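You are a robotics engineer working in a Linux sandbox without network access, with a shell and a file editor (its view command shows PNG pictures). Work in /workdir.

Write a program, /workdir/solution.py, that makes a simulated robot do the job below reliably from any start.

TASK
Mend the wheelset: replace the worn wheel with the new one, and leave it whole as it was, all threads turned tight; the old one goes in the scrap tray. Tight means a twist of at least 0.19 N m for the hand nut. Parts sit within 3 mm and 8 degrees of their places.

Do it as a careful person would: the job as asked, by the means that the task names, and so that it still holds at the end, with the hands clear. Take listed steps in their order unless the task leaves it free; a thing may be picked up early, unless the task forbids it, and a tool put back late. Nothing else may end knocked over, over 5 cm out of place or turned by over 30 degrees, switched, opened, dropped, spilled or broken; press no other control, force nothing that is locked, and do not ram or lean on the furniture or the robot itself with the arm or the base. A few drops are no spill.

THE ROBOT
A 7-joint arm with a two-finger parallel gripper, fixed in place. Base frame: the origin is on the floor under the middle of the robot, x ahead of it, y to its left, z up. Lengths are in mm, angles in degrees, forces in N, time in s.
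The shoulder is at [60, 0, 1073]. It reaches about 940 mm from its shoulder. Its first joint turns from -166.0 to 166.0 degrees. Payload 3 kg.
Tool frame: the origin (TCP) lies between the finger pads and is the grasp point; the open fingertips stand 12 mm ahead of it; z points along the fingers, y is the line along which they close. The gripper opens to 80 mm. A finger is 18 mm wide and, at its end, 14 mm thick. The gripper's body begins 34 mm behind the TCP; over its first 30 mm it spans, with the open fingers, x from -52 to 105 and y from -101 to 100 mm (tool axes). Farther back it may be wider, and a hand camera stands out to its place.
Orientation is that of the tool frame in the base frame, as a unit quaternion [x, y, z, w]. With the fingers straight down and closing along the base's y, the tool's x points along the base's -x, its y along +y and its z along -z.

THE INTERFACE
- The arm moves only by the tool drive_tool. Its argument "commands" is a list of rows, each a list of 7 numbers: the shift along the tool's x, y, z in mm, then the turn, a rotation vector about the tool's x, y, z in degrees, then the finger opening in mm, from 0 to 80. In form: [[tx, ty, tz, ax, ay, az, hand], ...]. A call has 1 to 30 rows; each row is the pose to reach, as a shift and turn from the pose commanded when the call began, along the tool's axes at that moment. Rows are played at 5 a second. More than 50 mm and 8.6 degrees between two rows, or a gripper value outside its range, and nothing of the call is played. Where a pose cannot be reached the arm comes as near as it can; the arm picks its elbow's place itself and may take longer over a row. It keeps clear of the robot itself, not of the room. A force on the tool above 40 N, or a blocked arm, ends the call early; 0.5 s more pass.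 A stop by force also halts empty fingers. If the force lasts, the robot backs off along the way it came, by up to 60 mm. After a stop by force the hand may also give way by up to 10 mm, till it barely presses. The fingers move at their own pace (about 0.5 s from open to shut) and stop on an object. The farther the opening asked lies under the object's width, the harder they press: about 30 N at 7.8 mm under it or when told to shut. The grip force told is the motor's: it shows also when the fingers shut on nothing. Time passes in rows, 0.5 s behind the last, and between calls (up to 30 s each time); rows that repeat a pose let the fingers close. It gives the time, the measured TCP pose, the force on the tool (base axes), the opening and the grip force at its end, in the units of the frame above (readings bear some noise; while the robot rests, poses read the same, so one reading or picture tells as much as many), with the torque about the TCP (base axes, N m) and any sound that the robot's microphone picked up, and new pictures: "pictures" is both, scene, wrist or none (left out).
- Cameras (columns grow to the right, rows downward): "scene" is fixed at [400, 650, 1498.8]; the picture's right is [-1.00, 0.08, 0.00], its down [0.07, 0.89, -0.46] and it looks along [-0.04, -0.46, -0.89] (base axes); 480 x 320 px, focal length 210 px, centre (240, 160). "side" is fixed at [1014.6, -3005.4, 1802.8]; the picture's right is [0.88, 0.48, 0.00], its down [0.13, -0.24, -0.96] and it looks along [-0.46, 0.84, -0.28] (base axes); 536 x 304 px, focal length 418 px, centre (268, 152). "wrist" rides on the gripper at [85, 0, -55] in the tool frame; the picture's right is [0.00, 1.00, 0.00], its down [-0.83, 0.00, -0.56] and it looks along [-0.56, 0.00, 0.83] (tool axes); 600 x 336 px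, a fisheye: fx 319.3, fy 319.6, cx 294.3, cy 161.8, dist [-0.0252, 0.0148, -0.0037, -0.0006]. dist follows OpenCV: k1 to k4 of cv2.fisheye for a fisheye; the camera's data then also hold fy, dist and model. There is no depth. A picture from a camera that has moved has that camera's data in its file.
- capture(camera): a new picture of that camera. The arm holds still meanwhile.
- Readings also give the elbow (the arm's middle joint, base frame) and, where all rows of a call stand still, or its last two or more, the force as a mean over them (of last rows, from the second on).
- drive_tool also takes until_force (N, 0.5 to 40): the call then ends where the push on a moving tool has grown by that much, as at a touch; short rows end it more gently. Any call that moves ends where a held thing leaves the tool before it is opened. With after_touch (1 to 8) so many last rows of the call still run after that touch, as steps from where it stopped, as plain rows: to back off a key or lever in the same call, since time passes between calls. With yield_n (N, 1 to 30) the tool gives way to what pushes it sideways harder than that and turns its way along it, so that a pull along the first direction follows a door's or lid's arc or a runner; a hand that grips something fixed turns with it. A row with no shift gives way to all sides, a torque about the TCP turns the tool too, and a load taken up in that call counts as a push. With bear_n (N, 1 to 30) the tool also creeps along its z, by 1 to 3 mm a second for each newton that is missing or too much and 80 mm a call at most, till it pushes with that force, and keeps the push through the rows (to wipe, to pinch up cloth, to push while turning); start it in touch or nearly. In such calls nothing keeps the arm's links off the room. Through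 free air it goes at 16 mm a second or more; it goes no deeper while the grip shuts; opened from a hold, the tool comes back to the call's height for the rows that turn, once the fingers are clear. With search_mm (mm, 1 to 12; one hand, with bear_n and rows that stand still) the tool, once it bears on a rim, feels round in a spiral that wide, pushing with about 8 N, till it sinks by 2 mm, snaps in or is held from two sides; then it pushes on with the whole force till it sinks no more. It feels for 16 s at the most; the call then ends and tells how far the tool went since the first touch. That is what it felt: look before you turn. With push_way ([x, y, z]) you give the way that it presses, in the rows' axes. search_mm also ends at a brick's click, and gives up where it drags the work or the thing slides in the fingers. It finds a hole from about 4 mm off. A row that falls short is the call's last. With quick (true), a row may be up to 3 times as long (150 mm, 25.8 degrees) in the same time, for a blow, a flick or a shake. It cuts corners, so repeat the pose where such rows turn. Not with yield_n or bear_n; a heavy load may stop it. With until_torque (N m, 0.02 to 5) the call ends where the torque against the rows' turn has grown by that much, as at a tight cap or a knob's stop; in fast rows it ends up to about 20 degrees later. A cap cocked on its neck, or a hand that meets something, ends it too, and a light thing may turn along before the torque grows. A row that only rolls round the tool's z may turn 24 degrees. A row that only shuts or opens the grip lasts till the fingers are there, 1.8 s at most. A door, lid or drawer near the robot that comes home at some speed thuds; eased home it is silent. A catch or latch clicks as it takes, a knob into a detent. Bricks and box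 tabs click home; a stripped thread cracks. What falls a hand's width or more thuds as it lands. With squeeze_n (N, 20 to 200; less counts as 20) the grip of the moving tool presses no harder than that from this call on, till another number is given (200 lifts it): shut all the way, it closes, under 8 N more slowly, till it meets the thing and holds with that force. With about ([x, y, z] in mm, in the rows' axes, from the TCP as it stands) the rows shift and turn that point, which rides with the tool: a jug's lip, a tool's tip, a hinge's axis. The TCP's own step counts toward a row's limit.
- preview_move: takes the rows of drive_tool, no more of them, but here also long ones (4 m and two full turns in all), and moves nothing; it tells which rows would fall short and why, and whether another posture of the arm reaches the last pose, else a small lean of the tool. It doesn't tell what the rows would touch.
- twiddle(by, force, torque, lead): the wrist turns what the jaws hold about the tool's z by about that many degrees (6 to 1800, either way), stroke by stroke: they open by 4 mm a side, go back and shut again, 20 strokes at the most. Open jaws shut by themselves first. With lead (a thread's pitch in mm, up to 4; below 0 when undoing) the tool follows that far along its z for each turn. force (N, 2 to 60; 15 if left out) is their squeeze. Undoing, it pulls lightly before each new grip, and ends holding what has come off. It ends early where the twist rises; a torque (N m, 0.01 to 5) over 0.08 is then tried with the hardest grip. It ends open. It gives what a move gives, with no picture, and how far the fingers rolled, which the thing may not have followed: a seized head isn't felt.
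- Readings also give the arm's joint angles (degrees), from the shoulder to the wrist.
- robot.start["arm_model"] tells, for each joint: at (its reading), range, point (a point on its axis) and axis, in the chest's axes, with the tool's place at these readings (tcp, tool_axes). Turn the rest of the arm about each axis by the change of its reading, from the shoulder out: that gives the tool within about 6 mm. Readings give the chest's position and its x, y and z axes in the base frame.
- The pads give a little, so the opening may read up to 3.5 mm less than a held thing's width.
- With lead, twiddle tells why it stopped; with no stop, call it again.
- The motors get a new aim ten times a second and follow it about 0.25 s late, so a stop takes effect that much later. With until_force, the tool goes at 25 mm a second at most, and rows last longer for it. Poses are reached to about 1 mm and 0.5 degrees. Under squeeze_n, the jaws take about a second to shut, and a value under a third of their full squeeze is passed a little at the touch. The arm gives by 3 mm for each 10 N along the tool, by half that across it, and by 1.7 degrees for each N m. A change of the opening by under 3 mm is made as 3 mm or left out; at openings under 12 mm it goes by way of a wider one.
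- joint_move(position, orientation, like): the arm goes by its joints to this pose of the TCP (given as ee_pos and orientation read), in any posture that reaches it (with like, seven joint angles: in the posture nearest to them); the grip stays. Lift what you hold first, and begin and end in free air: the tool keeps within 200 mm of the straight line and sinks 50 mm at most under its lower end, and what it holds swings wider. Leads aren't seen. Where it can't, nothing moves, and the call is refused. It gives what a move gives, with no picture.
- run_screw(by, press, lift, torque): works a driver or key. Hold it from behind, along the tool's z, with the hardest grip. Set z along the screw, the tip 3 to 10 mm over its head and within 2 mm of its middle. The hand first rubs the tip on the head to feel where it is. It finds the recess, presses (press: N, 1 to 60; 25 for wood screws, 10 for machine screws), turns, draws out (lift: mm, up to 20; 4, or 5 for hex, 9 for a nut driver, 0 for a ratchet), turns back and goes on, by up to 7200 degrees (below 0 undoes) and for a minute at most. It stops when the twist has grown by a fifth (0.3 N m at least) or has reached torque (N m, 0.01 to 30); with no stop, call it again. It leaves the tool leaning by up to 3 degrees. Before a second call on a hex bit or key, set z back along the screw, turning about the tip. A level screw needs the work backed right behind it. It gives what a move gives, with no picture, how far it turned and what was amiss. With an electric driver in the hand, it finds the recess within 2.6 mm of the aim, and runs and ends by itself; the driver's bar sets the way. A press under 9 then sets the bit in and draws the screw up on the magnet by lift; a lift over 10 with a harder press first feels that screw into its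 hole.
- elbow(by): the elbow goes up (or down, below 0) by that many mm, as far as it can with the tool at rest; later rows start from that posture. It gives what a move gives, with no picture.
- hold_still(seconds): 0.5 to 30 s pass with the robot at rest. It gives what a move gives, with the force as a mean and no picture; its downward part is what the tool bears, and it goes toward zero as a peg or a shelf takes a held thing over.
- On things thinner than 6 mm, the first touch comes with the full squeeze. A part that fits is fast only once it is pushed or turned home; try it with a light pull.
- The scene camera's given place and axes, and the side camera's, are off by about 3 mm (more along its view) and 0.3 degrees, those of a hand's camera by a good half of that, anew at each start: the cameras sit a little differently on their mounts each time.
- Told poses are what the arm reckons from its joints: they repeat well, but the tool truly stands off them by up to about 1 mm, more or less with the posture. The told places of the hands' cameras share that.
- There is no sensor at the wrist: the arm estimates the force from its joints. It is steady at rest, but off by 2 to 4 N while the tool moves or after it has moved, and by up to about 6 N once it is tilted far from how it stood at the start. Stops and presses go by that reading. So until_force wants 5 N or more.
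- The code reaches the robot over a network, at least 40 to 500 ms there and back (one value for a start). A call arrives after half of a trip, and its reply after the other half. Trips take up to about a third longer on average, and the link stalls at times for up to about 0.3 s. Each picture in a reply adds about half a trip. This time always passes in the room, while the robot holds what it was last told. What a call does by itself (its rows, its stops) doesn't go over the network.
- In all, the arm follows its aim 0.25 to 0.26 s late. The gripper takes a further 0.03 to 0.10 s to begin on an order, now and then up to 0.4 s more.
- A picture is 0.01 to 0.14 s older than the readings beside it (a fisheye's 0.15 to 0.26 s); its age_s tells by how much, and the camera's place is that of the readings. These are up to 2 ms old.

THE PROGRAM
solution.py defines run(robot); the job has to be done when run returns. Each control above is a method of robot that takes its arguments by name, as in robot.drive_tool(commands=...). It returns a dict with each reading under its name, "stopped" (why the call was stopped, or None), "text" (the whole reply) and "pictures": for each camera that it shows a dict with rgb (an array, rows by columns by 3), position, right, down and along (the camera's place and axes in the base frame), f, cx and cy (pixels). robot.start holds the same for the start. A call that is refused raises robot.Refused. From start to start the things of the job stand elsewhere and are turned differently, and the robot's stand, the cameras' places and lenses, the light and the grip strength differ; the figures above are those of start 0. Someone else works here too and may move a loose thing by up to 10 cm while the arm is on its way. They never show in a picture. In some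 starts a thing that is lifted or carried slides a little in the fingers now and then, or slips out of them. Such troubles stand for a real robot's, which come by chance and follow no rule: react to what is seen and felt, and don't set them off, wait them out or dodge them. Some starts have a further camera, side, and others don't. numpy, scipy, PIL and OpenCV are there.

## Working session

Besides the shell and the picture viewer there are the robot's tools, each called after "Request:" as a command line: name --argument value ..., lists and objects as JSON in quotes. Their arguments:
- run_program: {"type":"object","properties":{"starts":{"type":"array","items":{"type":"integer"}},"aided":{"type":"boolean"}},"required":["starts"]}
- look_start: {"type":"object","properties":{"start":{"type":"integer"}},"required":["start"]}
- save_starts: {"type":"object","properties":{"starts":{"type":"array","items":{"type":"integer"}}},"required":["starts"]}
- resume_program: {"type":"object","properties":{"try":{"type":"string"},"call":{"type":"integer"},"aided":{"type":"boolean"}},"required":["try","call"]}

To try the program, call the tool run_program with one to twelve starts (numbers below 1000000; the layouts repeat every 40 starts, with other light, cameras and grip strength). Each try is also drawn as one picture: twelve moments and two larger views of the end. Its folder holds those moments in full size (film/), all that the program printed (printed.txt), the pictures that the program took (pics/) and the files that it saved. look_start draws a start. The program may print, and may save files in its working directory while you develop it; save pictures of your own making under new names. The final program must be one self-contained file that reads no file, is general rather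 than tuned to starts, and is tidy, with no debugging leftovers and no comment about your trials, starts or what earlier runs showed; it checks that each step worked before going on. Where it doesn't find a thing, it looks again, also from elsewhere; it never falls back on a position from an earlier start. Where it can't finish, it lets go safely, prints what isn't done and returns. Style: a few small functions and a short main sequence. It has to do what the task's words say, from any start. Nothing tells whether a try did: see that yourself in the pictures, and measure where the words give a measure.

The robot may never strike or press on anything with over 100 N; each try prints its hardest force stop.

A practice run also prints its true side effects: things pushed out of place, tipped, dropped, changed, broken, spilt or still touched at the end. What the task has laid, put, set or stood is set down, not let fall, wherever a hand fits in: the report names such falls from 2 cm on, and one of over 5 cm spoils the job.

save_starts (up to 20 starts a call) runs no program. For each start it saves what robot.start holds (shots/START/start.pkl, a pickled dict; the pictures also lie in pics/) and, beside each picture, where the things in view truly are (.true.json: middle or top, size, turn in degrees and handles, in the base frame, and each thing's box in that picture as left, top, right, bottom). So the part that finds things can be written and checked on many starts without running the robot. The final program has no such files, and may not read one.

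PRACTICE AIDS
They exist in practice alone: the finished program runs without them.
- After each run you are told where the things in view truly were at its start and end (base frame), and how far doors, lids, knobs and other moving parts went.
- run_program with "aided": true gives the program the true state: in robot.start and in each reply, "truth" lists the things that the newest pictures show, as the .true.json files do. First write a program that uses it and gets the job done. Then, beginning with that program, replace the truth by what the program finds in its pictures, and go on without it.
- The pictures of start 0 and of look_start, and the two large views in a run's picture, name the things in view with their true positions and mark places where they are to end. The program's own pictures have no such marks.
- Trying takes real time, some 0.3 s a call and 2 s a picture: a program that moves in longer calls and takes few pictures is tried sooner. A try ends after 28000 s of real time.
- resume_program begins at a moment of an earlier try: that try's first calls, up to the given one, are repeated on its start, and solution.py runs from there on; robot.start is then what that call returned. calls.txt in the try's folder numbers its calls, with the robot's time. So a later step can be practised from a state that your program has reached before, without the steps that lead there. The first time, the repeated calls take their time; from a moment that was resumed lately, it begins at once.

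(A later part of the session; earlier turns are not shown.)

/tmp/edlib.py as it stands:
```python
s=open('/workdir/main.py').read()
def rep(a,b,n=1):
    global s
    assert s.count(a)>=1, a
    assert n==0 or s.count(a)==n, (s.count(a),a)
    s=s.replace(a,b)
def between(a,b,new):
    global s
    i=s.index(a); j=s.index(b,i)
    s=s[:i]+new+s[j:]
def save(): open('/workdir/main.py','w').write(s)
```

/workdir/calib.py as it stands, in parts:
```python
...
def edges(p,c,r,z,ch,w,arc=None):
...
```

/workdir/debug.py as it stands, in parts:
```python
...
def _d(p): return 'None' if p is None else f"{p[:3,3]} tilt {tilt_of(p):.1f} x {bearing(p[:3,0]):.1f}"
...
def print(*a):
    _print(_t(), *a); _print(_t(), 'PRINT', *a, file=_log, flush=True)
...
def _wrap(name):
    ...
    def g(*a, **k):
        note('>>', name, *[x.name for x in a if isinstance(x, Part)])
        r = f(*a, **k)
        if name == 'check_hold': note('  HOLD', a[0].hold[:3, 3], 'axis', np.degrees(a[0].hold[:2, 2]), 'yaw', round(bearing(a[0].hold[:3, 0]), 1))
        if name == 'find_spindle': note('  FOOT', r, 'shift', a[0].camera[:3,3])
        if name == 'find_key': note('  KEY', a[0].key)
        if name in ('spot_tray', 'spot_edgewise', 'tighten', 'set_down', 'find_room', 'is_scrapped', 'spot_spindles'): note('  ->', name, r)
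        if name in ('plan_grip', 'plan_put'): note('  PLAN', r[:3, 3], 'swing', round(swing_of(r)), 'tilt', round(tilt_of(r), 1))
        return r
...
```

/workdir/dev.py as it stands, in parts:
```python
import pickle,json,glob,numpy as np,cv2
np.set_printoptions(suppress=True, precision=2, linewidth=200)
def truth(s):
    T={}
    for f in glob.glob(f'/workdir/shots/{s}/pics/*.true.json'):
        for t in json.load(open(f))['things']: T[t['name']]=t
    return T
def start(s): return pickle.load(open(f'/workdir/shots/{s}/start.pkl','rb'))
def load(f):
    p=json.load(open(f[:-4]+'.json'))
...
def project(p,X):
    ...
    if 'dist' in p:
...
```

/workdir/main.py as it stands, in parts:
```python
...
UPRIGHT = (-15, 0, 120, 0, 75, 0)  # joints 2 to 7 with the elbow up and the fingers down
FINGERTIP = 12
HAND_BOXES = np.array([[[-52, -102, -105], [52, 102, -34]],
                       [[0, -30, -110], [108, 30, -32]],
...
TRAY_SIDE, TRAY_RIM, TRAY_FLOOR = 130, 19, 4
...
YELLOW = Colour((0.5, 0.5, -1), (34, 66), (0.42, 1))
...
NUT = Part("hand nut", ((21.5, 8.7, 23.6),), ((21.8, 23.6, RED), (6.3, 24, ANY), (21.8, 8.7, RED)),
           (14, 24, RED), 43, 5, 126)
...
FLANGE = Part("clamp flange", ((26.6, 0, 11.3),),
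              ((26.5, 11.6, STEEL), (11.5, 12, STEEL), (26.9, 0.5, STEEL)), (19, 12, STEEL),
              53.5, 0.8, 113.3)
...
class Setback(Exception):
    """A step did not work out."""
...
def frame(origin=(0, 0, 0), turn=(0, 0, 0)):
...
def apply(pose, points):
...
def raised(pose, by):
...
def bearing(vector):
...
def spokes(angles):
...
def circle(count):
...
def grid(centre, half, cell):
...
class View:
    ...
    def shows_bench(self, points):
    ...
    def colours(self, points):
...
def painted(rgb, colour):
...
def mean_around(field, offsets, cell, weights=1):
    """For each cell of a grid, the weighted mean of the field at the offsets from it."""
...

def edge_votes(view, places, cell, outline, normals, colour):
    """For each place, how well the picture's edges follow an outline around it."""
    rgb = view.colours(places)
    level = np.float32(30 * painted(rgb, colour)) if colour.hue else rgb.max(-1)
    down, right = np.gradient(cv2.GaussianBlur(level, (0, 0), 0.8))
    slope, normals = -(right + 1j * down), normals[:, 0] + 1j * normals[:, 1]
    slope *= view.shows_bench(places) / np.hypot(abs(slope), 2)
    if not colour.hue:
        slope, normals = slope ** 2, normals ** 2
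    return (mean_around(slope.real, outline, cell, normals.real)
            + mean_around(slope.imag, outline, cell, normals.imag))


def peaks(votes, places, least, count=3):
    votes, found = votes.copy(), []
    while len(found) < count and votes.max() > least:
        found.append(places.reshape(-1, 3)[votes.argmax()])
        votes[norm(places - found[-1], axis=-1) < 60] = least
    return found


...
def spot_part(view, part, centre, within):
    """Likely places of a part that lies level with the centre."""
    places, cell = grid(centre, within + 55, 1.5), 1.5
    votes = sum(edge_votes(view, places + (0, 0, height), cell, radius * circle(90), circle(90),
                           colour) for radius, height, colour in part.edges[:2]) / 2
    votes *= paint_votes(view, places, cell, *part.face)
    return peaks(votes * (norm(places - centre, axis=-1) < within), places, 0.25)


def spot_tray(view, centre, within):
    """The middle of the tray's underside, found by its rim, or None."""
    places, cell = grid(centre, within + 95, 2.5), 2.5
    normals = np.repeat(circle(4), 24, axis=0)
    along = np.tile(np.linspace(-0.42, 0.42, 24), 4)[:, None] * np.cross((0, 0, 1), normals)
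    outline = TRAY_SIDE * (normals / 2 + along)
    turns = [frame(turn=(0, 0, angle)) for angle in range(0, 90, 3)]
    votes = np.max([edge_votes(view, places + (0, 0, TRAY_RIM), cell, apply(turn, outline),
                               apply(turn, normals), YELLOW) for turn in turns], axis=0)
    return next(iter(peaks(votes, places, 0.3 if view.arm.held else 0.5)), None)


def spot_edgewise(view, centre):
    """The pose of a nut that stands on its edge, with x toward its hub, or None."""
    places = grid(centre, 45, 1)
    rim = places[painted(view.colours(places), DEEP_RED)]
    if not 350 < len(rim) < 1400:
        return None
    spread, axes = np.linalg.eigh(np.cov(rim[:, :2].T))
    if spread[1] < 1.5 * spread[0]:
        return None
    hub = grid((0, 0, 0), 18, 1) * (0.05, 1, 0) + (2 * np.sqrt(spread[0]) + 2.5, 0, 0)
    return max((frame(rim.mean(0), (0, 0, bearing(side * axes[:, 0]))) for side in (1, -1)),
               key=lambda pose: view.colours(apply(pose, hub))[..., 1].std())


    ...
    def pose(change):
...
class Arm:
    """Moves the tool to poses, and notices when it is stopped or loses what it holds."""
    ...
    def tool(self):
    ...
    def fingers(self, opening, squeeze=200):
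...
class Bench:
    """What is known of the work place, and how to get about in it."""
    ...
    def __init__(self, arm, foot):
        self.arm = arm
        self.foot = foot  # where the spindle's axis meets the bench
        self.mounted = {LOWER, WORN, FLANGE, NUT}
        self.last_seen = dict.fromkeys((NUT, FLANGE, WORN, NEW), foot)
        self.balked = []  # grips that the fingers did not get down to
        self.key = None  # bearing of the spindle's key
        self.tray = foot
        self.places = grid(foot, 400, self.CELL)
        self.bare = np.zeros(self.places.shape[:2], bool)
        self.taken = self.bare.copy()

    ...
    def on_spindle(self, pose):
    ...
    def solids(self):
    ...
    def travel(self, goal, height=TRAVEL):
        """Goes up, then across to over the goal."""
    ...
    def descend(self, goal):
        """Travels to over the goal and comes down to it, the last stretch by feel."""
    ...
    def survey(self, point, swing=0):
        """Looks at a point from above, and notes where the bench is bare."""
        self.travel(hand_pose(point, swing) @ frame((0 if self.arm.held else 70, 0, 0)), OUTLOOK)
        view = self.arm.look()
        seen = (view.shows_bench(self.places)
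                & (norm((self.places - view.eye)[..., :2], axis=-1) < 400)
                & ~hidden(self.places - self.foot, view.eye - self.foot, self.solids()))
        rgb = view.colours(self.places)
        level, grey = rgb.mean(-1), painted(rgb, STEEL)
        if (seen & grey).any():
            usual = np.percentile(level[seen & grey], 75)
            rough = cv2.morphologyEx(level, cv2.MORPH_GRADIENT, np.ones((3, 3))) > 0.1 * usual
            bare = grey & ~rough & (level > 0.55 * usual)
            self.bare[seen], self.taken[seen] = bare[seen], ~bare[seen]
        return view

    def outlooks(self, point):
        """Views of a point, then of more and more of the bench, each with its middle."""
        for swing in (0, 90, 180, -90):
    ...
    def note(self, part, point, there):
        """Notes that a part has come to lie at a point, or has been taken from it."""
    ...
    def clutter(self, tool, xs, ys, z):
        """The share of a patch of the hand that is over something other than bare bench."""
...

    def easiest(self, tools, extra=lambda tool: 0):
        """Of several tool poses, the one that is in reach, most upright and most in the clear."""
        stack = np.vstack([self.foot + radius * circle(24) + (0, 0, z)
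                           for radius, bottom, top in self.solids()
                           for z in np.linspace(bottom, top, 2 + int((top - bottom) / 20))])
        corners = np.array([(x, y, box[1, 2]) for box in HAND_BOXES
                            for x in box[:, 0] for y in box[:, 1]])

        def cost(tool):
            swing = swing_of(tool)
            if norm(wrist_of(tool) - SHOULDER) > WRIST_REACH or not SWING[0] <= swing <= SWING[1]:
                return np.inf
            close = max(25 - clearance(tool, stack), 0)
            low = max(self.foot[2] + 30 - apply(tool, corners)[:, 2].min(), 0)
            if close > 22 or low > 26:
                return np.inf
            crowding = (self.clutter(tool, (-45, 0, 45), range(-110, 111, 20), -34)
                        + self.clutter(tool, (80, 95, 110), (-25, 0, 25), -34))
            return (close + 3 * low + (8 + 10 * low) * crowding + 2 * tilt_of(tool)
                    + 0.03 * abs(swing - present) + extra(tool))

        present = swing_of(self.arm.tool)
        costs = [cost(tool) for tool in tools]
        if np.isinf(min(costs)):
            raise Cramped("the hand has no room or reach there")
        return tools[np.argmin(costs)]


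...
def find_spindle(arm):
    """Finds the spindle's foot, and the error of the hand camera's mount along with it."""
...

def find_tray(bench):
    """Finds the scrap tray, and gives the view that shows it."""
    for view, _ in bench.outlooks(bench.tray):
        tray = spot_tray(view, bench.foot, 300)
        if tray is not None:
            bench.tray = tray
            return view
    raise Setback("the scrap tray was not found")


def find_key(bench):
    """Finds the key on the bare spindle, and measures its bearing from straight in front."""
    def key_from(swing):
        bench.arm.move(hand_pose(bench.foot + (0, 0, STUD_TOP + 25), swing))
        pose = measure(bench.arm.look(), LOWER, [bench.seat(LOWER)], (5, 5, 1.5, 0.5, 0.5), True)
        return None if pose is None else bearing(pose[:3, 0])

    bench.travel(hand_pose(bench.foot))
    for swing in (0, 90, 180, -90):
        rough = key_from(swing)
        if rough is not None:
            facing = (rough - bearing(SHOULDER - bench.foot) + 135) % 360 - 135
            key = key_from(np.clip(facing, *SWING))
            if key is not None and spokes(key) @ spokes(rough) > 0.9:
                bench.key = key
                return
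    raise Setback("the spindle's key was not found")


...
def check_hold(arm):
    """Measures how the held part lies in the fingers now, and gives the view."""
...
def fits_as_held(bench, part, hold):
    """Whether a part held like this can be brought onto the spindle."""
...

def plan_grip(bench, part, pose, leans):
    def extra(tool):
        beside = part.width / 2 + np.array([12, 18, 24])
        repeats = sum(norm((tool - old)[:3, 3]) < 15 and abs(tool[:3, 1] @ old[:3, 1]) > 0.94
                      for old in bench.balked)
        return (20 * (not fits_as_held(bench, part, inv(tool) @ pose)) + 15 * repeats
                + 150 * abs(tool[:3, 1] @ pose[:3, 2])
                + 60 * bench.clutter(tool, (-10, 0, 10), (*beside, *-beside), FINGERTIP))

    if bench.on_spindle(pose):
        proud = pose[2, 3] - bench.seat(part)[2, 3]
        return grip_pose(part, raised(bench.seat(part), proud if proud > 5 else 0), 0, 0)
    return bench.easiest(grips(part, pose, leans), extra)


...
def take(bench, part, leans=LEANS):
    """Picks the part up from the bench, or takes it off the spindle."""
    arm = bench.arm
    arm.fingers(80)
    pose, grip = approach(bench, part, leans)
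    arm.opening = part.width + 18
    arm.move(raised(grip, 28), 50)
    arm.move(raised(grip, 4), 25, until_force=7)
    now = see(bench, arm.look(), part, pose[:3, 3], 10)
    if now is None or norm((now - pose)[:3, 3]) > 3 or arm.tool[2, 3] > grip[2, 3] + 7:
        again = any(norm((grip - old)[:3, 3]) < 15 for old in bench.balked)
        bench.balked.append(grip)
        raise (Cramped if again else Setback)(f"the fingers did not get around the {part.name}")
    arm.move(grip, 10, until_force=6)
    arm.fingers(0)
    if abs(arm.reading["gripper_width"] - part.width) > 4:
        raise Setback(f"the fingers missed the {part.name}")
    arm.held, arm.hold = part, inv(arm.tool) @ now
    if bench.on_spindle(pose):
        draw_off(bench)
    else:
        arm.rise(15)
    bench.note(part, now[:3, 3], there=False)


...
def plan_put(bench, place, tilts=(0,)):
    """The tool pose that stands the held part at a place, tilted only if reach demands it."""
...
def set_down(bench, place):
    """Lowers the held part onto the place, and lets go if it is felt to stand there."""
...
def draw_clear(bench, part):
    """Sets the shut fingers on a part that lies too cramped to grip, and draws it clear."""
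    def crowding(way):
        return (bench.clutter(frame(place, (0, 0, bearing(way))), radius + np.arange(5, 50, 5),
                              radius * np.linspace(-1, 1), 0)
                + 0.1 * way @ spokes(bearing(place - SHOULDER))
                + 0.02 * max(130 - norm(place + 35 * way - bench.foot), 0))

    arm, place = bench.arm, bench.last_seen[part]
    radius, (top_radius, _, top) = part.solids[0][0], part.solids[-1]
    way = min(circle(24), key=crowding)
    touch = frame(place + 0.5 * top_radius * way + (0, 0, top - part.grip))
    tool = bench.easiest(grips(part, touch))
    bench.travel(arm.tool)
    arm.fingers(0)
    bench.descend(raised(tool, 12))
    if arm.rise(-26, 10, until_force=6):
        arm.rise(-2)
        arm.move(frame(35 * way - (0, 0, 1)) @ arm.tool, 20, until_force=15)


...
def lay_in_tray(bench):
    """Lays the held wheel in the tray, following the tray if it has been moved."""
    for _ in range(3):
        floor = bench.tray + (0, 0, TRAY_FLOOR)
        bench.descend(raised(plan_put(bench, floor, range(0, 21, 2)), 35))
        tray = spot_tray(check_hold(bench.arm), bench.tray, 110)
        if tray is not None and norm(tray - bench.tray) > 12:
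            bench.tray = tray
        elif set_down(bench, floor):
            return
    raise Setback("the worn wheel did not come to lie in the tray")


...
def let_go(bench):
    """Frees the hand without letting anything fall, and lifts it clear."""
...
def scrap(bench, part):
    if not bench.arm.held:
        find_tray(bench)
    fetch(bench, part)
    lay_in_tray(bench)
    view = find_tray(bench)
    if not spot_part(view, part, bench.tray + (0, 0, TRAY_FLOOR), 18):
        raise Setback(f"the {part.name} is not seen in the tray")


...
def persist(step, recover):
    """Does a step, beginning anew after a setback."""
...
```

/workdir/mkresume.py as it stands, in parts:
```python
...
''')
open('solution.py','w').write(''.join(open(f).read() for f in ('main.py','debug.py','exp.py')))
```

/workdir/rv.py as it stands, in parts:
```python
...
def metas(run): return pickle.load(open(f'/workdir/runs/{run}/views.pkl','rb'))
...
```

```bash
cd /workdir && P=runs/045_start355/pics && python3 mont.py v/a.png 3 0.7 $P/219_wrist.png $P/247_wrist.png $P/253_wrist.png $P/285_wrist.png $P/306_wrist.png $P/308_wrist.png $P/313_wrist.png $P/328_wrist.png $P/340_wrist.png; grep -l "w 55.1" runs/0[1-4]*/log.txt
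```

```text
runs/012_start2/log.txt
runs/019_start104/log.txt
runs/036_start332/log.txt
runs/039_start327/log.txt
runs/039_start332/log.txt
```

View /workdir/v/a.png

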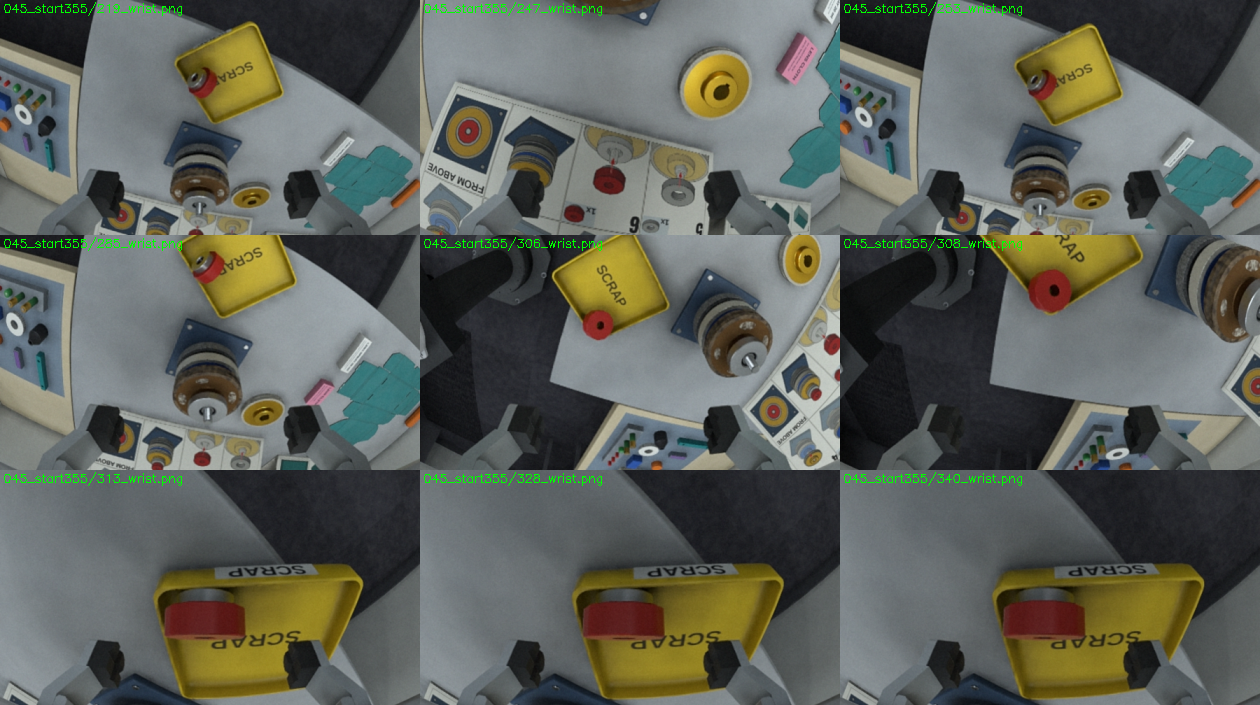

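```bash
cd /workdir && python3 - <<'E'
import sys; sys.path.insert(0,'/tmp')
from edlib import *
between('def spot_tray(', 'def spot_edgewise(', '''def spot_tray(view, centre, within):
    """The pose of the tray, found by its rim, or None."""
    places, cell = grid(centre, within + 95, 2.5), 2.5
    normals = np.repeat(circle(4), 24, axis=0)
    along = np.tile(np.linspace(-0.42, 0.42, 24), 4)[:, None] * np.cross((0, 0, 1), normals)
    outline = TRAY_SIDE * (normals / 2 + along)
    turns = [frame(turn=(0, 0, angle)) for angle in range(0, 90, 3)]
    votes = [edge_votes(view, places + (0, 0, TRAY_RIM), cell, apply(turn, outline),
                        apply(turn, normals), YELLOW) for turn in turns]
    if np.max(votes) < (0.3 if view.arm.held else 0.5):
        return None
    turn, row, column = np.unravel_index(np.argmax(votes), np.shape(votes))
    return frame(places[row, column]) @ turns[turn]


''')
rep('''        self.tray = foot
''','''        self.tray = None  # its pose
''')
rep('''        """Looks at a point from above, and notes where the bench is bare."""''',
    '''        """Looks at a point from above, and notes the tray and where the bench is bare."""''')
rep('''            self.bare[seen], self.taken[seen] = bare[seen], ~bare[seen]
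        return view
''','''            self.bare[seen], self.taken[seen] = bare[seen], ~bare[seen]
        if not self.arm.held and (tray := spot_tray(view, self.foot, 300)) is not None:
            self.tray = tray
        return view
''')
rep('''    def easiest(self, tools''','''    def beyond_rim(self, points):
        """How far points are outside the tray's walls; below 0 is inside them."""
        if self.tray is None:
            return np.inf
        return abs(apply(inv(self.tray), points)[..., :2]).max(-1) - TRAY_SIDE / 2

    def catches_tray(self, tool, opening):
        """Whether a wall of the tray would be under the open fingers or between them."""
        reach = np.linspace(-1, 1) * (opening / 2 + FINGER_THICKNESS)
        sweep = apply(tool, [(x, y, FINGERTIP) for x in (-9, 9) for y in reach])
        low = sweep[:, 2] < self.foot[2] + TRAY_RIM
        return (low & (abs(self.beyond_rim(sweep)) < 4)).any()

    def easiest(self, tools''')
rep('FINGERTIP = 12\n','FINGERTIP, FINGER_THICKNESS = 12, 14\nPLAY = 18  # by how much the open fingers are wider than a part\n')
rep('part.width + 18','part.width + PLAY',2)
between('def find_tray(', 'def find_key(', '''def find_tray(bench):
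    """Finds the scrap tray anew, and gives the view that shows it."""
    near = bench.foot if bench.tray is None else bench.tray[:3, 3]
    bench.tray = None
    for view, _ in bench.outlooks(near):
        if bench.tray is not None:
            return view
    raise Setback("the scrap tray was not found")


''')
between('def plan_grip(', '    if bench.on_spindle(pose):\n        proud', '''def plan_grip(bench, part, pose, leans):
    """The grip with room for the fingers; a tilted part is to face the hand's camera."""
    def extra(tool):
        if bench.catches_tray(tool, part.width + PLAY):
            return np.inf
        beside = part.width / 2 + np.array([12, 18, 24])
        repeats = sum(norm((tool - old)[:3, 3]) < 15 and abs(tool[:3, 1] @ old[:3, 1]) > 0.94
                      for old in bench.balked)
        return (20 * (not fits_as_held(bench, part, inv(tool) @ pose)) + 15 * repeats
                + 150 * abs(tool[:3, 1] @ pose[:3, 2]) - 60 * tool[:2, 0] @ pose[:2, 2]
                + 60 * bench.clutter(tool, (-10, 0, 10), (*beside, *-beside), FINGERTIP))

''')
rep('''    way = min(circle(24), key=crowding)
''','''    way = min(circle(24), key=crowding)
    if bench.beyond_rim(place) < 0:
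        way = spokes(bearing(bench.tray[:3, 3] - place))
''')
between('        floor = bench.tray + (0, 0, TRAY_FLOOR)', '        elif set_down(bench, floor)', '''        floor = apply(bench.tray, (0, 0, TRAY_FLOOR))
        bench.descend(raised(plan_put(bench, floor, range(0, 21, 2)), 35))
        tray = spot_tray(check_hold(bench.arm), bench.tray[:3, 3], 110)
        if tray is not None and norm((tray - bench.tray)[:3, 3]) > 12:
            bench.tray = tray
''')
rep('spot_part(view, part, bench.tray + (0, 0, TRAY_FLOOR), 18)','spot_part(view, part, apply(bench.tray, (0, 0, TRAY_FLOOR)), 18)')
save()
E
awk 'length>100' main.py; grep -n 'tray' main.py | cut -c1-130; nproc
cat > t9.py <<'E'
from rv import *
import re,time
from multiprocessing import Pool
def one(run):
    L=open(f'runs/{run}/log.txt').read()
    m=re.search(r'FOOT \[([^]]*)\]',L); t=re.search(r'-> spot_tray \[([^]]*)\]',L)
    if not m or not t: return []
    foot=np.array(m.group(1).split(),float); tray=np.array(t.group(1).split(),float); out=[]
    yaw=round((M.bearing(tray-foot)-16)/45)*45
    for i,me in enumerate(metas(run)):
        if not me['held'] and abs(me['ee_pos'][2]-foot[2]-M.OUTLOOK)<4:
            try: v,_=view(run,i)
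            except AssertionError: continue
            t0=time.process_time(); p=M.spot_tray(v,foot,300); dt=time.process_time()-t0
            out.append((run,i,dt,None if p is None else np.linalg.norm(p[:3,3]-tray),None if p is None else (M.bearing(p[:3,0])-yaw+45)%90-45))
    return out
if __name__=='__main__':
    runs=[r.split('/')[1] for r in glob.glob('runs/03[46]_*/views.pkl')]
    with Pool(4) as P: R=sum(P.map(one,runs),[])
    F=[r for r in R if r[3] is not None]
    print(len(R),len(F),'time',np.mean([r[2] for r in R]))
    print('pos',np.percentile([r[3] for r in F],[50,90,99,100]),'turn',np.percentile([abs(r[4]) for r in F],[50,90,99,100]))
    print([r for r in F if r[3]>6 or abs(r[4])>4][:20])
E
timeout 550 python3 t9.py
```

```text
297:def spot_tray(view, centre, within):
298:    """The pose of the tray, found by its rim, or None."""
524:        self.tray = None  # its pose
559:        """Looks at a point from above, and notes the tray and where the bench is bare."""
572:        if not self.arm.held and (tray := spot_tray(view, self.foot, 300)) is not None:
573:            self.tray = tray
615:        """How far points are outside the tray's walls; below 0 is inside them."""
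616:        if self.tray is None:
618:        return abs(apply(inv(self.tray), points)[..., :2]).max(-1) - TRAY_SIDE / 2
620:    def catches_tray(self, tool, opening):
621:        """Whether a wall of the tray would be under the open fingers or between them."""
718:def find_tray(bench):
719:    """Finds the scrap tray anew, and gives the view that shows it."""
720:    near = bench.foot if bench.tray is None else bench.tray[:3, 3]
721:    bench.tray = None
723:        if bench.tray is not None:
725:    raise Setback("the scrap tray was not found")
814:        if bench.catches_tray(tool, part.width + PLAY):
932:        way = spokes(bearing(bench.tray[:3, 3] - place))
993:def lay_in_tray(bench):
994:    """Lays the held wheel in the tray, following the tray if it has been moved."""
996:        floor = apply(bench.tray, (0, 0, TRAY_FLOOR))
998:        tray = spot_tray(check_hold(bench.arm), bench.tray[:3, 3], 110)
999:        if tray is not None and norm((tray - bench.tray)[:3, 3]) > 12:
1000:            bench.tray = tray
1003:    raise Setback("the worn wheel did not come to lie in the tray")
1145:        find_tray(bench)
1147:    lay_in_tray(bench)
1148:    view = find_tray(bench)
1149:    if not spot_part(view, part, apply(bench.tray, (0, 0, TRAY_FLOOR)), 18):
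1150:        raise Setback(f"the {part.name} is not seen in the tray")
2
211 198 time 2.0249074411469192
pos [2.5  3.54 5.59 7.07] turn [0. 0. 3. 3.]
[('036_start329', 43, 2.142414560000006, np.float64(7.071067811865555), np.float64(0.0))]
```

```bash
cd /workdir && python3 - <<'E'
import sys; sys.path.insert(0,'/tmp')
from edlib import *
between('def edge_votes(', 'def peaks(', '''def edge_field(view, places, colour):
    """For each place, the outward normal of the picture's edge there, as a complex number."""
    rgb = view.colours(places)
    level = np.float32(30 * painted(rgb, colour)) if colour.hue else rgb.max(-1)
    down, right = np.gradient(cv2.GaussianBlur(level, (0, 0), 0.8))
    slope = -(right + 1j * down)
    return slope * view.shows_bench(places) / np.hypot(abs(slope), 2)


def edge_votes(field, cell, outline, normals, colour):
    """For each place, how well the edges follow an outline around it."""
    normals = normals[:, 0] + 1j * normals[:, 1]
    if not colour.hue:
        field, normals = field ** 2, normals ** 2
    return (mean_around(field.real, outline, cell, normals.real)
            + mean_around(field.imag, outline, cell, normals.imag))


''')
rep('''    votes = sum(edge_votes(view, places + (0, 0, height), cell, radius * circle(90), circle(90),
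                           colour) for radius, height, colour in part.edges[:2]) / 2
''','''    votes = sum(edge_votes(edge_field(view, places + (0, 0, height), colour), cell,
                           radius * circle(90), circle(90), colour)
                for radius, height, colour in part.edges[:2]) / 2
''')
rep('''    votes = [edge_votes(view, places + (0, 0, TRAY_RIM), cell, apply(turn, outline),
                        apply(turn, normals), YELLOW) for turn in turns]
''','''    field = edge_field(view, places + (0, 0, TRAY_RIM), YELLOW)
    votes = [edge_votes(field, cell, apply(turn, outline), apply(turn, normals), YELLOW)
             for turn in turns]
''')
save()
d=open('debug.py').read()
d=d.replace("if name in ('spot_tray', ","if name == 'spot_tray': note('  -> spot_tray', _d(r))\n        if name in (")
open('debug.py','w').write(d)
E
awk 'length>100' main.py; timeout 500 python3 t9.py
cat > traytest.py <<'E'


def run(robot):
    rng = np.random.default_rng()
    arm = Arm(robot)
    bench = Bench(arm, find_spindle(arm))
    go = lambda step, part: persist(partial(step, bench, part), partial(let_go, bench))
    try:
        for part in (NUT, FLANGE):
            for kind in rng.permutation(['wall', 'corner', 'high'])[:2]:
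                find_tray(bench); before = bench.tray
                go(fetch, part)
                try:
                    edge = TRAY_SIDE / 2 - 6 - part.solids[0][0]
                    x, y, z = {'wall': (edge, rng.uniform(-20, 20), 22), 'corner': (edge, edge, 22), 'high': (*rng.uniform(-50, 50, 2), 170)}[kind]
                    place = apply(bench.tray @ frame(turn=(0, 0, 90 * rng.integers(4))), (x, y, z))
                    goal = plan_put(bench, place, range(0, 21, 4))
                    bench.travel(goal) if kind == 'high' else bench.descend(goal)
                    print('DROP', part.name, kind)
                    arm.fingers(part.width + 10); bench.last_seen[part] = None
                except Setback as e:
                    print('harness:', e)
                let_go(bench)
                go(take_off, part)
                find_tray(bench)
                print('  recovered; tray moved', round(norm((bench.tray - before)[:3, 3])))
    except Setback as e:
        print('FAILED', e)
    let_go(bench)
E
cat main.py debug.py traytest.py | sed 's/    for _ in range(8):\(.*\)$/    for _ in range(8):\1/' > solution.py && python3 -c "import solution"
```

```text
211 198 time 0.8553370672511847
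pos [2.5  3.54 5.59 7.07] turn [0. 0. 3. 3.]
[('036_start329', 43, 0.8636025750000016, np.float64(7.071067811865555), np.float64(0.0))]
```

Request:
run_program --starts '[355,334,335,337,342,352]' --aided true

```text
start 355: the program ran to its end; ended at 540 s after 326 calls; force stops 0; side effects: none; picture: runs/046_start355/film.png
truly, at the start (base frame, mm): roughing wheel middle [695.0, -257.0, 784.0], turned -135.0 degrees; polishing wheel middle [695.0, -257.0, 812.0], turned -135.0 degrees; new wheel middle [879.0, -198.0, 754.0], turned -141.0 degrees; clamp flange middle [695.0, -257.0, 859.0], turned -135.0 degrees; hand nut middle [695.0, -257.0, 878.0], turned -135.0 degrees; worn wheel middle [695.0, -257.0, 840.0], turned -135.0 degrees; scrap tray top [616.0, -400.0, 744.0], turned 45.0 degrees
truly, at the end (base frame, mm): roughing wheel middle [695.0, -257.0, 784.0], turned -135.0 degrees; polishing wheel middle [695.0, -257.0, 812.0], turned -135.0 degrees; new wheel middle [879.0, -198.0, 754.0], turned -141.0 degrees; clamp flange middle [538.0, -275.0, 746.0], turned 34.0 degrees; hand nut middle [757.0, -77.0, 752.0], turned 144.0 degrees; worn wheel middle [695.0, -257.0, 840.0], turned -135.0 degrees; scrap tray top [615.0, -401.0, 744.0], turned 45.0 degrees
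truly, parts that move: teal mailer right inner wall turns from 90 (shut) to 0 (open) degrees: 0 at the start, 0 to 0 on the way, 0 at the end; teal mailer right wall top turns from 90 (shut) to 0 (open) degrees: 0 at the start, 0 to 0 on the way, 0 at the end; teal mailer right outer wall turns from 90 (shut) to 0 (open) degrees: -0 at the start, -0 to -0 on the way, -0 at the end; teal mailer right front ear turns from 90 (shut) to 0 (open) degrees: -0 at the start, -0 to -0 on the way, -0 at the end; teal mailer right back ear turns from 90 (shut) to 0 (open) degrees: 0 at the start, 0 to 0 on the way, 0 at the end; teal mailer right lid wing turns from 90 (shut) to 0 (open) degrees: 0 at the start, 0 to 0 on the way, 0 at the end
 157.4 harness: the hand nut slipped out of the fingers
 206.0   recovered; tray moved 0
 239.9 DROP hand nut high
 298.4   recovered; tray moved 2
 330.6 DROP clamp flange corner
 360.6 setback: the hand has no room or reach there
 416.6   recovered; tray moved 2
 452.9 DROP clamp flange high
 480.4 setback: the hand has no room or reach there
 535.5   recovered; tray moved 2

start 334: the program ran to its end; ended at 634 s after 348 calls; force stops 0; side effects: none; picture: runs/046_start334/film.png
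truly, at the start (base frame, mm): roughing wheel middle [573.0, 460.0, 784.0], turned -90.0 degrees; polishing wheel middle [573.0, 460.0, 812.0], turned -90.0 degrees; new wheel middle [547.0, 616.0, 754.0], turned 60.0 degrees; clamp flange middle [573.0, 460.0, 859.0], turned -90.0 degrees; hand nut middle [573.0, 460.0, 878.0], turned -90.0 degrees; worn wheel middle [573.0, 460.0, 840.0], turned -90.0 degrees; scrap tray top [618.0, 303.0, 744.0], turned 90.0 degrees; scrap tray middle [618.0, 303.0, 750.0], turned -90.0 degrees
truly, at the end (base frame, mm): roughing wheel middle [573.0, 460.0, 784.0], turned -90.0 degrees; polishing wheel middle [573.0, 460.0, 812.0], turned -90.0 degrees; new wheel middle [547.0, 616.0, 754.0], turned 60.0 degrees; clamp flange middle [423.0, 516.0, 746.0], turned 174.0 degrees; hand nut middle [447.0, 359.0, 752.0], turned -158.0 degrees; worn wheel middle [573.0, 460.0, 840.0], turned -90.0 degrees; scrap tray top [623.0, 300.0, 744.0], turned 90.0 degrees
truly, parts that move: teal mailer right inner wall turns from 90 (shut) to 0 (open) degrees: 0 at the start, 0 to 0 on the way, 0 at the end; teal mailer right wall top turns from 90 (shut) to 0 (open) degrees: 0 at the start, 0 to 0 on the way, 0 at the end; teal mailer right outer wall turns from 90 (shut) to 0 (open) degrees: -0 at the start, -0 to -0 on the way, -0 at the end; teal mailer right front ear turns from 90 (shut) to 0 (open) degrees: -0 at the start, -0 to -0 on the way, -0 at the end; teal mailer right back ear turns from 90 (shut) to 0 (open) degrees: 0 at the start, 0 to 0 on the way, 0 at the end
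 187.0 DROP hand nut wall
 218.1 setback: the fingers did not get around the hand nut
 276.4   recovered; tray moved 8
 313.1 DROP hand nut high
 341.6 setback: the hand has no room or reach there
 402.5   recovered; tray moved 0
 439.9 DROP clamp flange corner
 472.4 setback: the hand has no room or reach there
 532.4   recovered; tray moved 0
 571.5 DROP clamp flange high
 628.9   recovered; tray moved 5

start 335: the program ran to its end; ended at 1280 s after 543 calls; force stops 0; side effects: none; picture: runs/046_start335/film.png
truly, at the start (base frame, mm): roughing wheel middle [221.0, 589.0, 784.0], turned -45.0 degrees; polishing wheel middle [221.0, 589.0, 812.0], turned -45.0 degrees; new wheel middle [258.0, 722.0, 754.0], turned 42.0 degrees; clamp flange middle [221.0, 589.0, 859.0], turned -45.0 degrees; hand nut middle [221.0, 589.0, 878.0], turned -45.0 degrees; worn wheel middle [221.0, 589.0, 840.0], turned -45.0 degrees; scrap tray top [364.0, 510.0, 744.0], turned 135.0 degrees; battery middle [479.0, 323.0, 768.0], turned -45.0 degrees; battery middle [454.0, 348.0, 768.0], turned -45.0 degrees; target lamp middle [503.0, 298.0, 756.0], turned -45.0 degrees; marker pin middle [526.0, 276.0, 757.0], turned -45.0 degrees; marker pin middle [547.0, 255.0, 757.0], turned -45.0 degrees; parts stand middle [509.0, 293.0, 748.0], turned -45.0 degrees; lens stop middle [503.0, 404.0, 762.0], turned -45.0 degrees; axis wheel middle [560.0, 355.0, 746.0], turned -45.0 degrees; battery cover middle [606.0, 295.0, 751.0], turned -45.0 degrees
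truly, at the end (base frame, mm): roughing wheel middle [221.0, 589.0, 784.0], turned -45.0 degrees; polishing wheel middle [221.0, 589.0, 812.0], turned -45.0 degrees; new wheel middle [258.0, 722.0, 754.0], turned 42.0 degrees; clamp flange middle [221.0, 589.0, 859.0], turned -45.0 degrees; hand nut middle [239.0, 664.0, 766.0], turned 173.0 degrees; worn wheel middle [221.0, 589.0, 840.0], turned -45.0 degrees; scrap tray top [364.0, 510.0, 744.0], turned 135.0 degrees; scrap tray middle [364.0, 510.0, 750.0], turned -45.0 degrees
truly, parts that move: teal mailer right inner wall turns from 90 (shut) to 0 (open) degrees: 0 at the start, 0 to 0 on the way, 0 at the end; teal mailer right wall top turns from 90 (shut) to 0 (open) degrees: 0 at the start, 0 to 0 on the way, 0 at the end; teal mailer right outer wall turns from 90 (shut) to 0 (open) degrees: -0 at the start, -0 to -0 on the way, -0 at the end; teal mailer right back ear turns from 90 (shut) to 0 (open) degrees: 0 at the start, 0 to 0 on the way, 0 at the end; teal mailer right lid wing turns from 90 (shut) to 0 (open) degrees: 0 at the start, 0 to 0 on the way, 0 at the end; teal mailer right front ear turns from 90 (shut) to 0 (open) degrees: -0 at the start, -0 to -0 on the way, -0 at the end
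 185.5 DROP hand nut high
 353.6 setback: the upturned nut was not found
 467.9 setback: the hand has no room or reach there
 588.1 setback: the hand has no room or reach there
 705.5 setback: the hand has no room or reach there
 823.2 setback: the hand has no room or reach there
 987.5 setback: the upturned nut was not found
1150.0 setback: the upturned nut was not found
1269.6 setback: the hand has no room or reach there
1275.5 FAILED too many setbacks

start 337: the program ran to its end; ended at 659 s after 390 calls; force stops 0; side effects: none; picture: runs/046_start337/film.png
truly, at the start (base frame, mm): roughing wheel middle [340.0, 573.0, 784.0], turned 0.0 degrees; polishing wheel middle [340.0, 573.0, 812.0], turned 0.0 degrees; new wheel middle [184.0, 620.0, 754.0], turned -128.0 degrees; clamp flange middle [340.0, 573.0, 859.0], turned 0.0 degrees; hand nut middle [340.0, 573.0, 878.0], turned 0.0 degrees; worn wheel middle [340.0, 573.0, 840.0], turned 0.0 degrees; scrap tray top [497.0, 618.0, 744.0], turned 180.0 degrees
truly, at the end (base frame, mm): roughing wheel middle [340.0, 573.0, 784.0], turned 0.0 degrees; polishing wheel middle [340.0, 573.0, 812.0], turned 0.0 degrees; new wheel middle [184.0, 620.0, 754.0], turned -128.0 degrees; clamp flange middle [66.0, 691.0, 746.0], turned -134.0 degrees; hand nut middle [347.0, 443.0, 752.0], turned -66.0 degrees; worn wheel middle [340.0, 573.0, 840.0], turned 0.0 degrees; scrap tray top [497.0, 617.0, 744.0], turned -180.0 degrees
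truly, parts that move: teal mailer right inner wall turns from 90 (shut) to 0 (open) degrees: 0 at the start, 0 to 0 on the way, 0 at the end; teal mailer right wall top turns from 90 (shut) to 0 (open) degrees: 0 at the start, 0 to 0 on the way, 0 at the end; teal mailer right outer wall turns from 90 (shut) to 0 (open) degrees: -0 at the start, -0 to -0 on the way, -0 at the end; teal mailer lid turns from 90 (shut) to 0 (open) degrees: -0 at the start, -0 to -0 on the way, -0 at the end; teal mailer tuck flap turns from 90 (shut) to 0 (open) degrees: -0 at the start, -0 to -0 on the way, -0 at the end; teal mailer back wall turns from 90 (shut) to 0 (open) degrees: -0 at the start, -0 to -0 on the way, -0 at the end; teal mailer right lid wing turns from 90 (shut) to 0 (open) degrees: 0 at the start, 0 to 0 on the way, 0 at the end; teal mailer right back ear turns from 90 (shut) to 0 (open) degrees: 0 at the start, 0 to 0 on the way, 0 at the end
 165.1 DROP hand nut corner
 194.3 setback: the hand has no room or reach there
 248.1   recovered; tray moved 2
 284.8 DROP hand nut wall
 318.3 setback: the hand has no room or reach there
 349.8 setback: the hand has no room or reach there
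 403.0   recovered; tray moved 0
 437.2 DROP clamp flange wall
 471.4 setback: the hand has no room or reach there
 525.9   recovered; tray moved 0
 563.1 DROP clamp flange corner
 593.2 setback: the hand has no room or reach there
 654.2   recovered; tray moved 2

start 342: the program ran to its end; ended at 742 s after 387 calls; force stops 0; side effects: none; picture: runs/046_start342/film.png
truly, at the start (base frame, mm): roughing wheel middle [433.0, 518.0, 784.0], turned -45.0 degrees; polishing wheel middle [433.0, 518.0, 812.0], turned -45.0 degrees; new wheel middle [506.0, 601.0, 754.0], turned 85.0 degrees; clamp flange middle [433.0, 518.0, 859.0], turned -45.0 degrees; hand nut middle [433.0, 518.0, 878.0], turned -45.0 degrees; worn wheel middle [433.0, 518.0, 840.0], turned -45.0 degrees; scrap tray top [576.0, 439.0, 744.0], turned 135.0 degrees
truly, at the end (base frame, mm): roughing wheel middle [433.0, 518.0, 784.0], turned -45.0 degrees; polishing wheel middle [433.0, 518.0, 812.0], turned -45.0 degrees; new wheel middle [506.0, 601.0, 754.0], turned 85.0 degrees; clamp flange middle [356.0, 659.0, 746.0], turned 92.0 degrees; hand nut middle [276.0, 488.0, 752.0], turned 12.0 degrees; worn wheel middle [433.0, 518.0, 840.0], turned -45.0 degrees; scrap tray top [585.0, 431.0, 744.0], turned 137.0 degrees
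truly, parts that move: teal mailer right inner wall turns from 90 (shut) to 0 (open) degrees: 0 at the start, 0 to 0 on the way, 0 at the end; teal mailer right wall top turns from 90 (shut) to 0 (open) degrees: 0 at the start, 0 to 0 on the way, 0 at the end; teal mailer right outer wall turns from 90 (shut) to 0 (open) degrees: -0 at the start, -0 to -0 on the way, -0 at the end; teal mailer front wall turns from 90 (shut) to 0 (open) degrees: 0 at the start, 0 to 0 on the way, 0 at the end; teal mailer back wall turns from 90 (shut) to 0 (open) degrees: -0 at the start, -0 to -0 on the way, -0 at the end; teal mailer right front ear turns from 90 (shut) to 0 (open) degrees: -0 at the start, -0 to -0 on the way, -0 at the end; teal mailer right back ear turns from 90 (shut) to 0 (open) degrees: 0 at the start, 0 to 0 on the way, 0 at the end; teal mailer right lid wing turns from 90 (shut) to 0 (open) degrees: 0 at the start, 0 to 0 on the way, 0 at the end
 181.3 DROP hand nut corner
 217.4 setback: the hand has no room or reach there
 280.3   recovered; tray moved 0
 340.0 DROP hand nut high
 372.0 setback: the fingers did not get around the hand nut
 423.9 setback: the fingers did not get around the hand nut
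 485.4   recovered; tray moved 11
 522.5 DROP clamp flange wall
 589.4   recovered; tray moved 4
 633.9 DROP clamp flange corner
 672.4 setback: the hand has no room or reach there
 736.7   recovered; tray moved 0

start 352: the program ran to its end; ended at 712 s after 378 calls; force stops 0; side effects: none; picture: runs/046_start352/film.png
truly, at the start (base frame, mm): roughing wheel middle [573.0, 260.0, 784.0], turned -90.0 degrees; polishing wheel middle [573.0, 260.0, 812.0], turned -90.0 degrees; new wheel middle [609.0, 424.0, 754.0], turned -63.0 degrees; clamp flange middle [573.0, 260.0, 859.0], turned -90.0 degrees; hand nut middle [573.0, 260.0, 878.0], turned -90.0 degrees; worn wheel middle [573.0, 260.0, 840.0], turned -90.0 degrees; scrap tray top [618.0, 103.0, 744.0], turned 90.0 degrees; battery middle [567.0, -75.0, 768.0], turned -90.0 degrees; scrap tray middle [618.0, 103.0, 750.0], turned -90.0 degrees; battery middle [567.0, -110.0, 768.0], turned -90.0 degrees
truly, at the end (base frame, mm): roughing wheel middle [573.0, 260.0, 784.0], turned -90.0 degrees; polishing wheel middle [573.0, 260.0, 812.0], turned -90.0 degrees; new wheel middle [609.0, 424.0, 754.0], turned -63.0 degrees; clamp flange middle [475.0, 423.0, 746.0], turned -83.0 degrees; hand nut middle [450.0, 157.0, 752.0], turned 75.0 degrees; worn wheel middle [573.0, 260.0, 840.0], turned -90.0 degrees; scrap tray top [620.0, 102.0, 744.0], turned 90.0 degrees; scrap tray middle [620.0, 102.0, 750.0], turned -90.0 degrees
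truly, parts that move: teal mailer right inner wall turns from 90 (shut) to 0 (open) degrees: 0 at the start, 0 to 0 on the way, 0 at the end; teal mailer right wall top turns from 90 (shut) to 0 (open) degrees: 0 at the start, 0 to 0 on the way, 0 at the end; teal mailer right outer wall turns from 90 (shut) to 0 (open) degrees: -0 at the start, -0 to -0 on the way, -0 at the end; teal mailer right front ear turns from 90 (shut) to 0 (open) degrees: -0 at the start, -0 to -0 on the way, -0 at the end; teal mailer right lid wing turns from 90 (shut) to 0 (open) degrees: 0 at the start, 0 to 0 on the way, 0 at the end; teal mailer right back ear turns from 90 (shut) to 0 (open) degrees: 0 at the start, 0 to 0 on the way, 0 at the end
 175.3 DROP hand nut corner
 208.4 setback: the hand has no room or reach there
 268.2   recovered; tray moved 2
 329.1 DROP hand nut high
 477.0   recovered; tray moved 2
 511.9 DROP clamp flange wall
 572.2   recovered; tray moved 0
 615.5 DROP clamp flange corner
 647.5 setback: the hand has no room or reach there
 707.7   recovered; tray moved 2
```

```bash
cd /workdir && grep -nE 'tip_over|spot_edgewise' -A1 runs/046_start335/log.txt | cut -c1-150 | head -24; grep -B8 -m1 '>> spot_edgewise' runs/046_start335/log.txt | grep VIEW; for r in 334 342; do echo == $r; grep -B24 'PRINT setback: the fingers did not' runs/046_start$r/log.txt | grep -E 'PLAN|VIEW|MEASURE|until_force.: 7|PRINT' | cut -c1-190; done
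```

```text
253: 264.9 >> tip_over
254- 267.9 #135 rows 5 {} p [338.7, 491.2, 1004.6] sw -0.2 tilt 0.4 F [-3.1, -0.7, -1.8] Tz -0.07 w 79.6 g 0.2 j [ 73   7 -13 119   2  53  -1] 
--
469: 426.1 >> tip_over
470- 429.1 #198 rows 5 {} p [338.5, 491.5, 1006.1] sw 0.2 tilt 0.4 F [-2.7, -0.2, 0.4] Tz 0.07 w 79.6 g 0.0 j [ 74   7 -14 119   2  53  -1] 
--
627: 544.1 >> tip_over
628- 547.5 #245 rows 5 {} p [338.7, 491.7, 1005.6] sw 0.1 tilt 0.5 F [-1.0, -0.2, -0.6] Tz 0.05 w 79.6 g 0.0 j [ 75   7 -15 119   2  53  -1] 
--
784: 663.1 >> tip_over
785- 666.5 #292 rows 5 {} p [339.6, 492.0, 1006.0] sw 0.1 tilt 0.3 F [0.3, -0.4, -0.7] Tz -0.07 w 79.6 g 0.0 j [ 75   7 -15 119   2  53  -1] 
--
942: 782.2 >> tip_over
943- 785.2 #339 rows 5 {} p [339.2, 490.5, 1005.1] sw -0.4 tilt 0.5 F [-0.7, -1.3, -0.5] Tz 0.12 w 79.6 g 0.1 j [ 74   7 -14 119   1  53   0] 
--
1094: 895.7 >> tip_over
1095- 899.0 #384 rows 5 {} p [339.1, 491.1, 1005.1] sw -0.3 tilt 0.5 F [-1.3, -0.3, -1.1] Tz -0.18 w 79.6 g 0.0 j [ 75   7 -15 119   2  53  -1] 
--
1310:1059.9 >> tip_over
1311-1062.9 #447 rows 5 {} p [338.5, 491.9, 1005.8] sw 0.2 tilt 0.1 F [0.1, -1.1, -0.3] Tz 0.08 w 79.6 g 0.1 j [ 74   7 -14 119   2  53  -1] 
--
1531:1228.1 >> tip_over
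1532-1231.1 #512 rows 5 {} p [340.7, 491.5, 1006.3] sw 0.2 tilt 0.3 F [0.2, 0.4, 1.0] Tz 0.09 w 79.6 g 0.1 j [ 75   7 -15 119   2  53  -2] 
== 334
 200.1   MEASURE hand nut  [0.0, 0.0, 0.0, 0.0] None TRUE [581.0, 287.0, 756.0] tilt 0 key 32.0
 200.1   MEASURE hand nut  [0.94] [582.01 287.33 740.58] tilt 0.1 x -0.0 TRUE [581.0, 287.0, 756.0] tilt 0 key 32.0 ERR [ 1.    0.32 -3.42] 0.1
 204.2   VIEW 14
 204.2   MEASURE hand nut  [0.89] [581.35 287.58 741.55] tilt 0.1 x -0.0 TRUE [581.0, 287.0, 756.0] tilt 0 key 32.0 ERR [ 0.33  0.57 -2.45] 0.1
 204.2   PLAN [581.34 287.58 758.55] swing -20 tilt 0.0
 211.8   VIEW 15
 211.8   MEASURE hand nut  [0.92] [581.06 287.27 743.74] tilt 0.1 x 0.0 TRUE [581.0, 287.0, 756.0] tilt 0 key 32.0 ERR [ 0.07  0.25 -0.26] 0.1
 213.3   VIEW 16
 213.3   MEASURE hand nut  [0.9] [581.22 287.31 743.64] tilt 0.1 x 0.0 TRUE [581.0, 287.0, 756.0] tilt 0 key 32.0 ERR [ 0.22  0.29 -0.36] 0.1
 216.9 #114 rows 5 {'until_force': 7} p [582.1, 286.2, 771.7] sw -19.9 tilt 0.5 F [-2.9, -2.5, 3.0] Tz -0.06 w 61.0 g 0.1 j [ 33  36  -4 115   5  29  16] ['stopped in row 5: the force on the
 218.1   VIEW 17
 218.1   MEASURE hand nut  [0.93] [581.04 288.08 743.69] tilt 0.1 x -0.0 TRUE [581.0, 288.0, 756.0] tilt 0 key 31.0 ERR [ 0.04  0.06 -0.31] 0.1
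 218.1 PRINT setback: the fingers did not get around the hand nut
== 342
 351.3   MEASURE hand nut  [0.68] [601.96 391.52 740.81] tilt 0.2 x 0.0 TRUE [601.0, 391.0, 759.0] tilt 13 key -64.0 ERR [ 0.93  0.54 -6.19] -12.8
 356.1   VIEW 33
 356.1   MEASURE hand nut  [0.67] [600.32 392.72 741.66] tilt 0.2 x 0.0 TRUE [601.0, 391.0, 759.0] tilt 13 key -64.0 ERR [-0.71  1.73 -5.34] -12.8
 356.1   PLAN [600.3  392.73 758.66] swing 95 tilt 0.0
 365.4   VIEW 34
 365.4   MEASURE hand nut  [0.32] None TRUE [601.0, 391.0, 759.0] tilt 13 key -64.0
 365.4   MEASURE hand nut  [0.87] [602.57 389.59 746.95] tilt 12.3 x 0.7 TRUE [601.0, 391.0, 759.0] tilt 13 key -64.0 ERR [-0.31  0.31 -0.33] -0.7
 366.9   VIEW 35
 366.9   MEASURE hand nut  [0.27] None TRUE [601.0, 391.0, 759.0] tilt 13 key -64.0
 366.9   MEASURE hand nut  [0.85] [602.49 389.63 746.91] tilt 12.2 x 0.7 TRUE [601.0, 391.0, 759.0] tilt 13 key -64.0 ERR [-0.37  0.35 -0.36] -0.8
 370.8 #192 rows 5 {'until_force': 7} p [603.3, 389.6, 771.5] sw 95.6 tilt 0.6 F [-1.3, 1.3, 2.6] Tz -0.07 w 61.0 g 0.1 j [ 29  46   6  96  -8  38 -90] ['stopped in row 5: the force on the t
 372.0   VIEW 36
 372.0   MEASURE hand nut  [0.26] None TRUE [601.0, 391.0, 759.0] tilt 13 key -64.0
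 372.0   MEASURE hand nut  [0.88] [602.6  389.7  747.25] tilt 12.2 x 0.7 TRUE [601.0, 391.0, 759.0] tilt 13 key -64.0 ERR [-0.27  0.42 -0.02] -0.8
 372.0 PRINT setback: the fingers did not get around the hand nut
 400.5   VIEW 39
 400.5   MEASURE hand nut  [0.92] [598.59 388.   743.77] tilt 0.0 x -0.0 TRUE [599.0, 388.0, 756.0] tilt 0 key -72.0 ERR [-0.41 -0.   -0.23] 0.0
 401.9   VIEW 40
 401.9   MEASURE hand nut  [0.89] [598.62 388.03 743.74] tilt 0.1 x -0.0 TRUE [599.0, 388.0, 756.0] tilt 0 key -72.0 ERR [-0.39  0.03 -0.26] 0.1
 405.5 #208 rows 5 {'until_force': 7} p [598.5, 388.1, 772.2] sw 120.0 tilt 0.2 F [-0.8, -0.3, 0.8] Tz -0.09 w 61.0 g 0.4 j [  26   45   10   98  -12   37 -112] ['stopped in row 5: the force
 406.7   VIEW 41
 406.7   MEASURE hand nut  [0.94] [599.42 388.23 744.22] tilt 0.2 x 0.0 TRUE [599.0, 388.0, 756.0] tilt 0 key -72.0 ERR [0.39 0.24 0.22] 0.2
 423.9 PRINT setback: the fingers did not get around the hand nut
```

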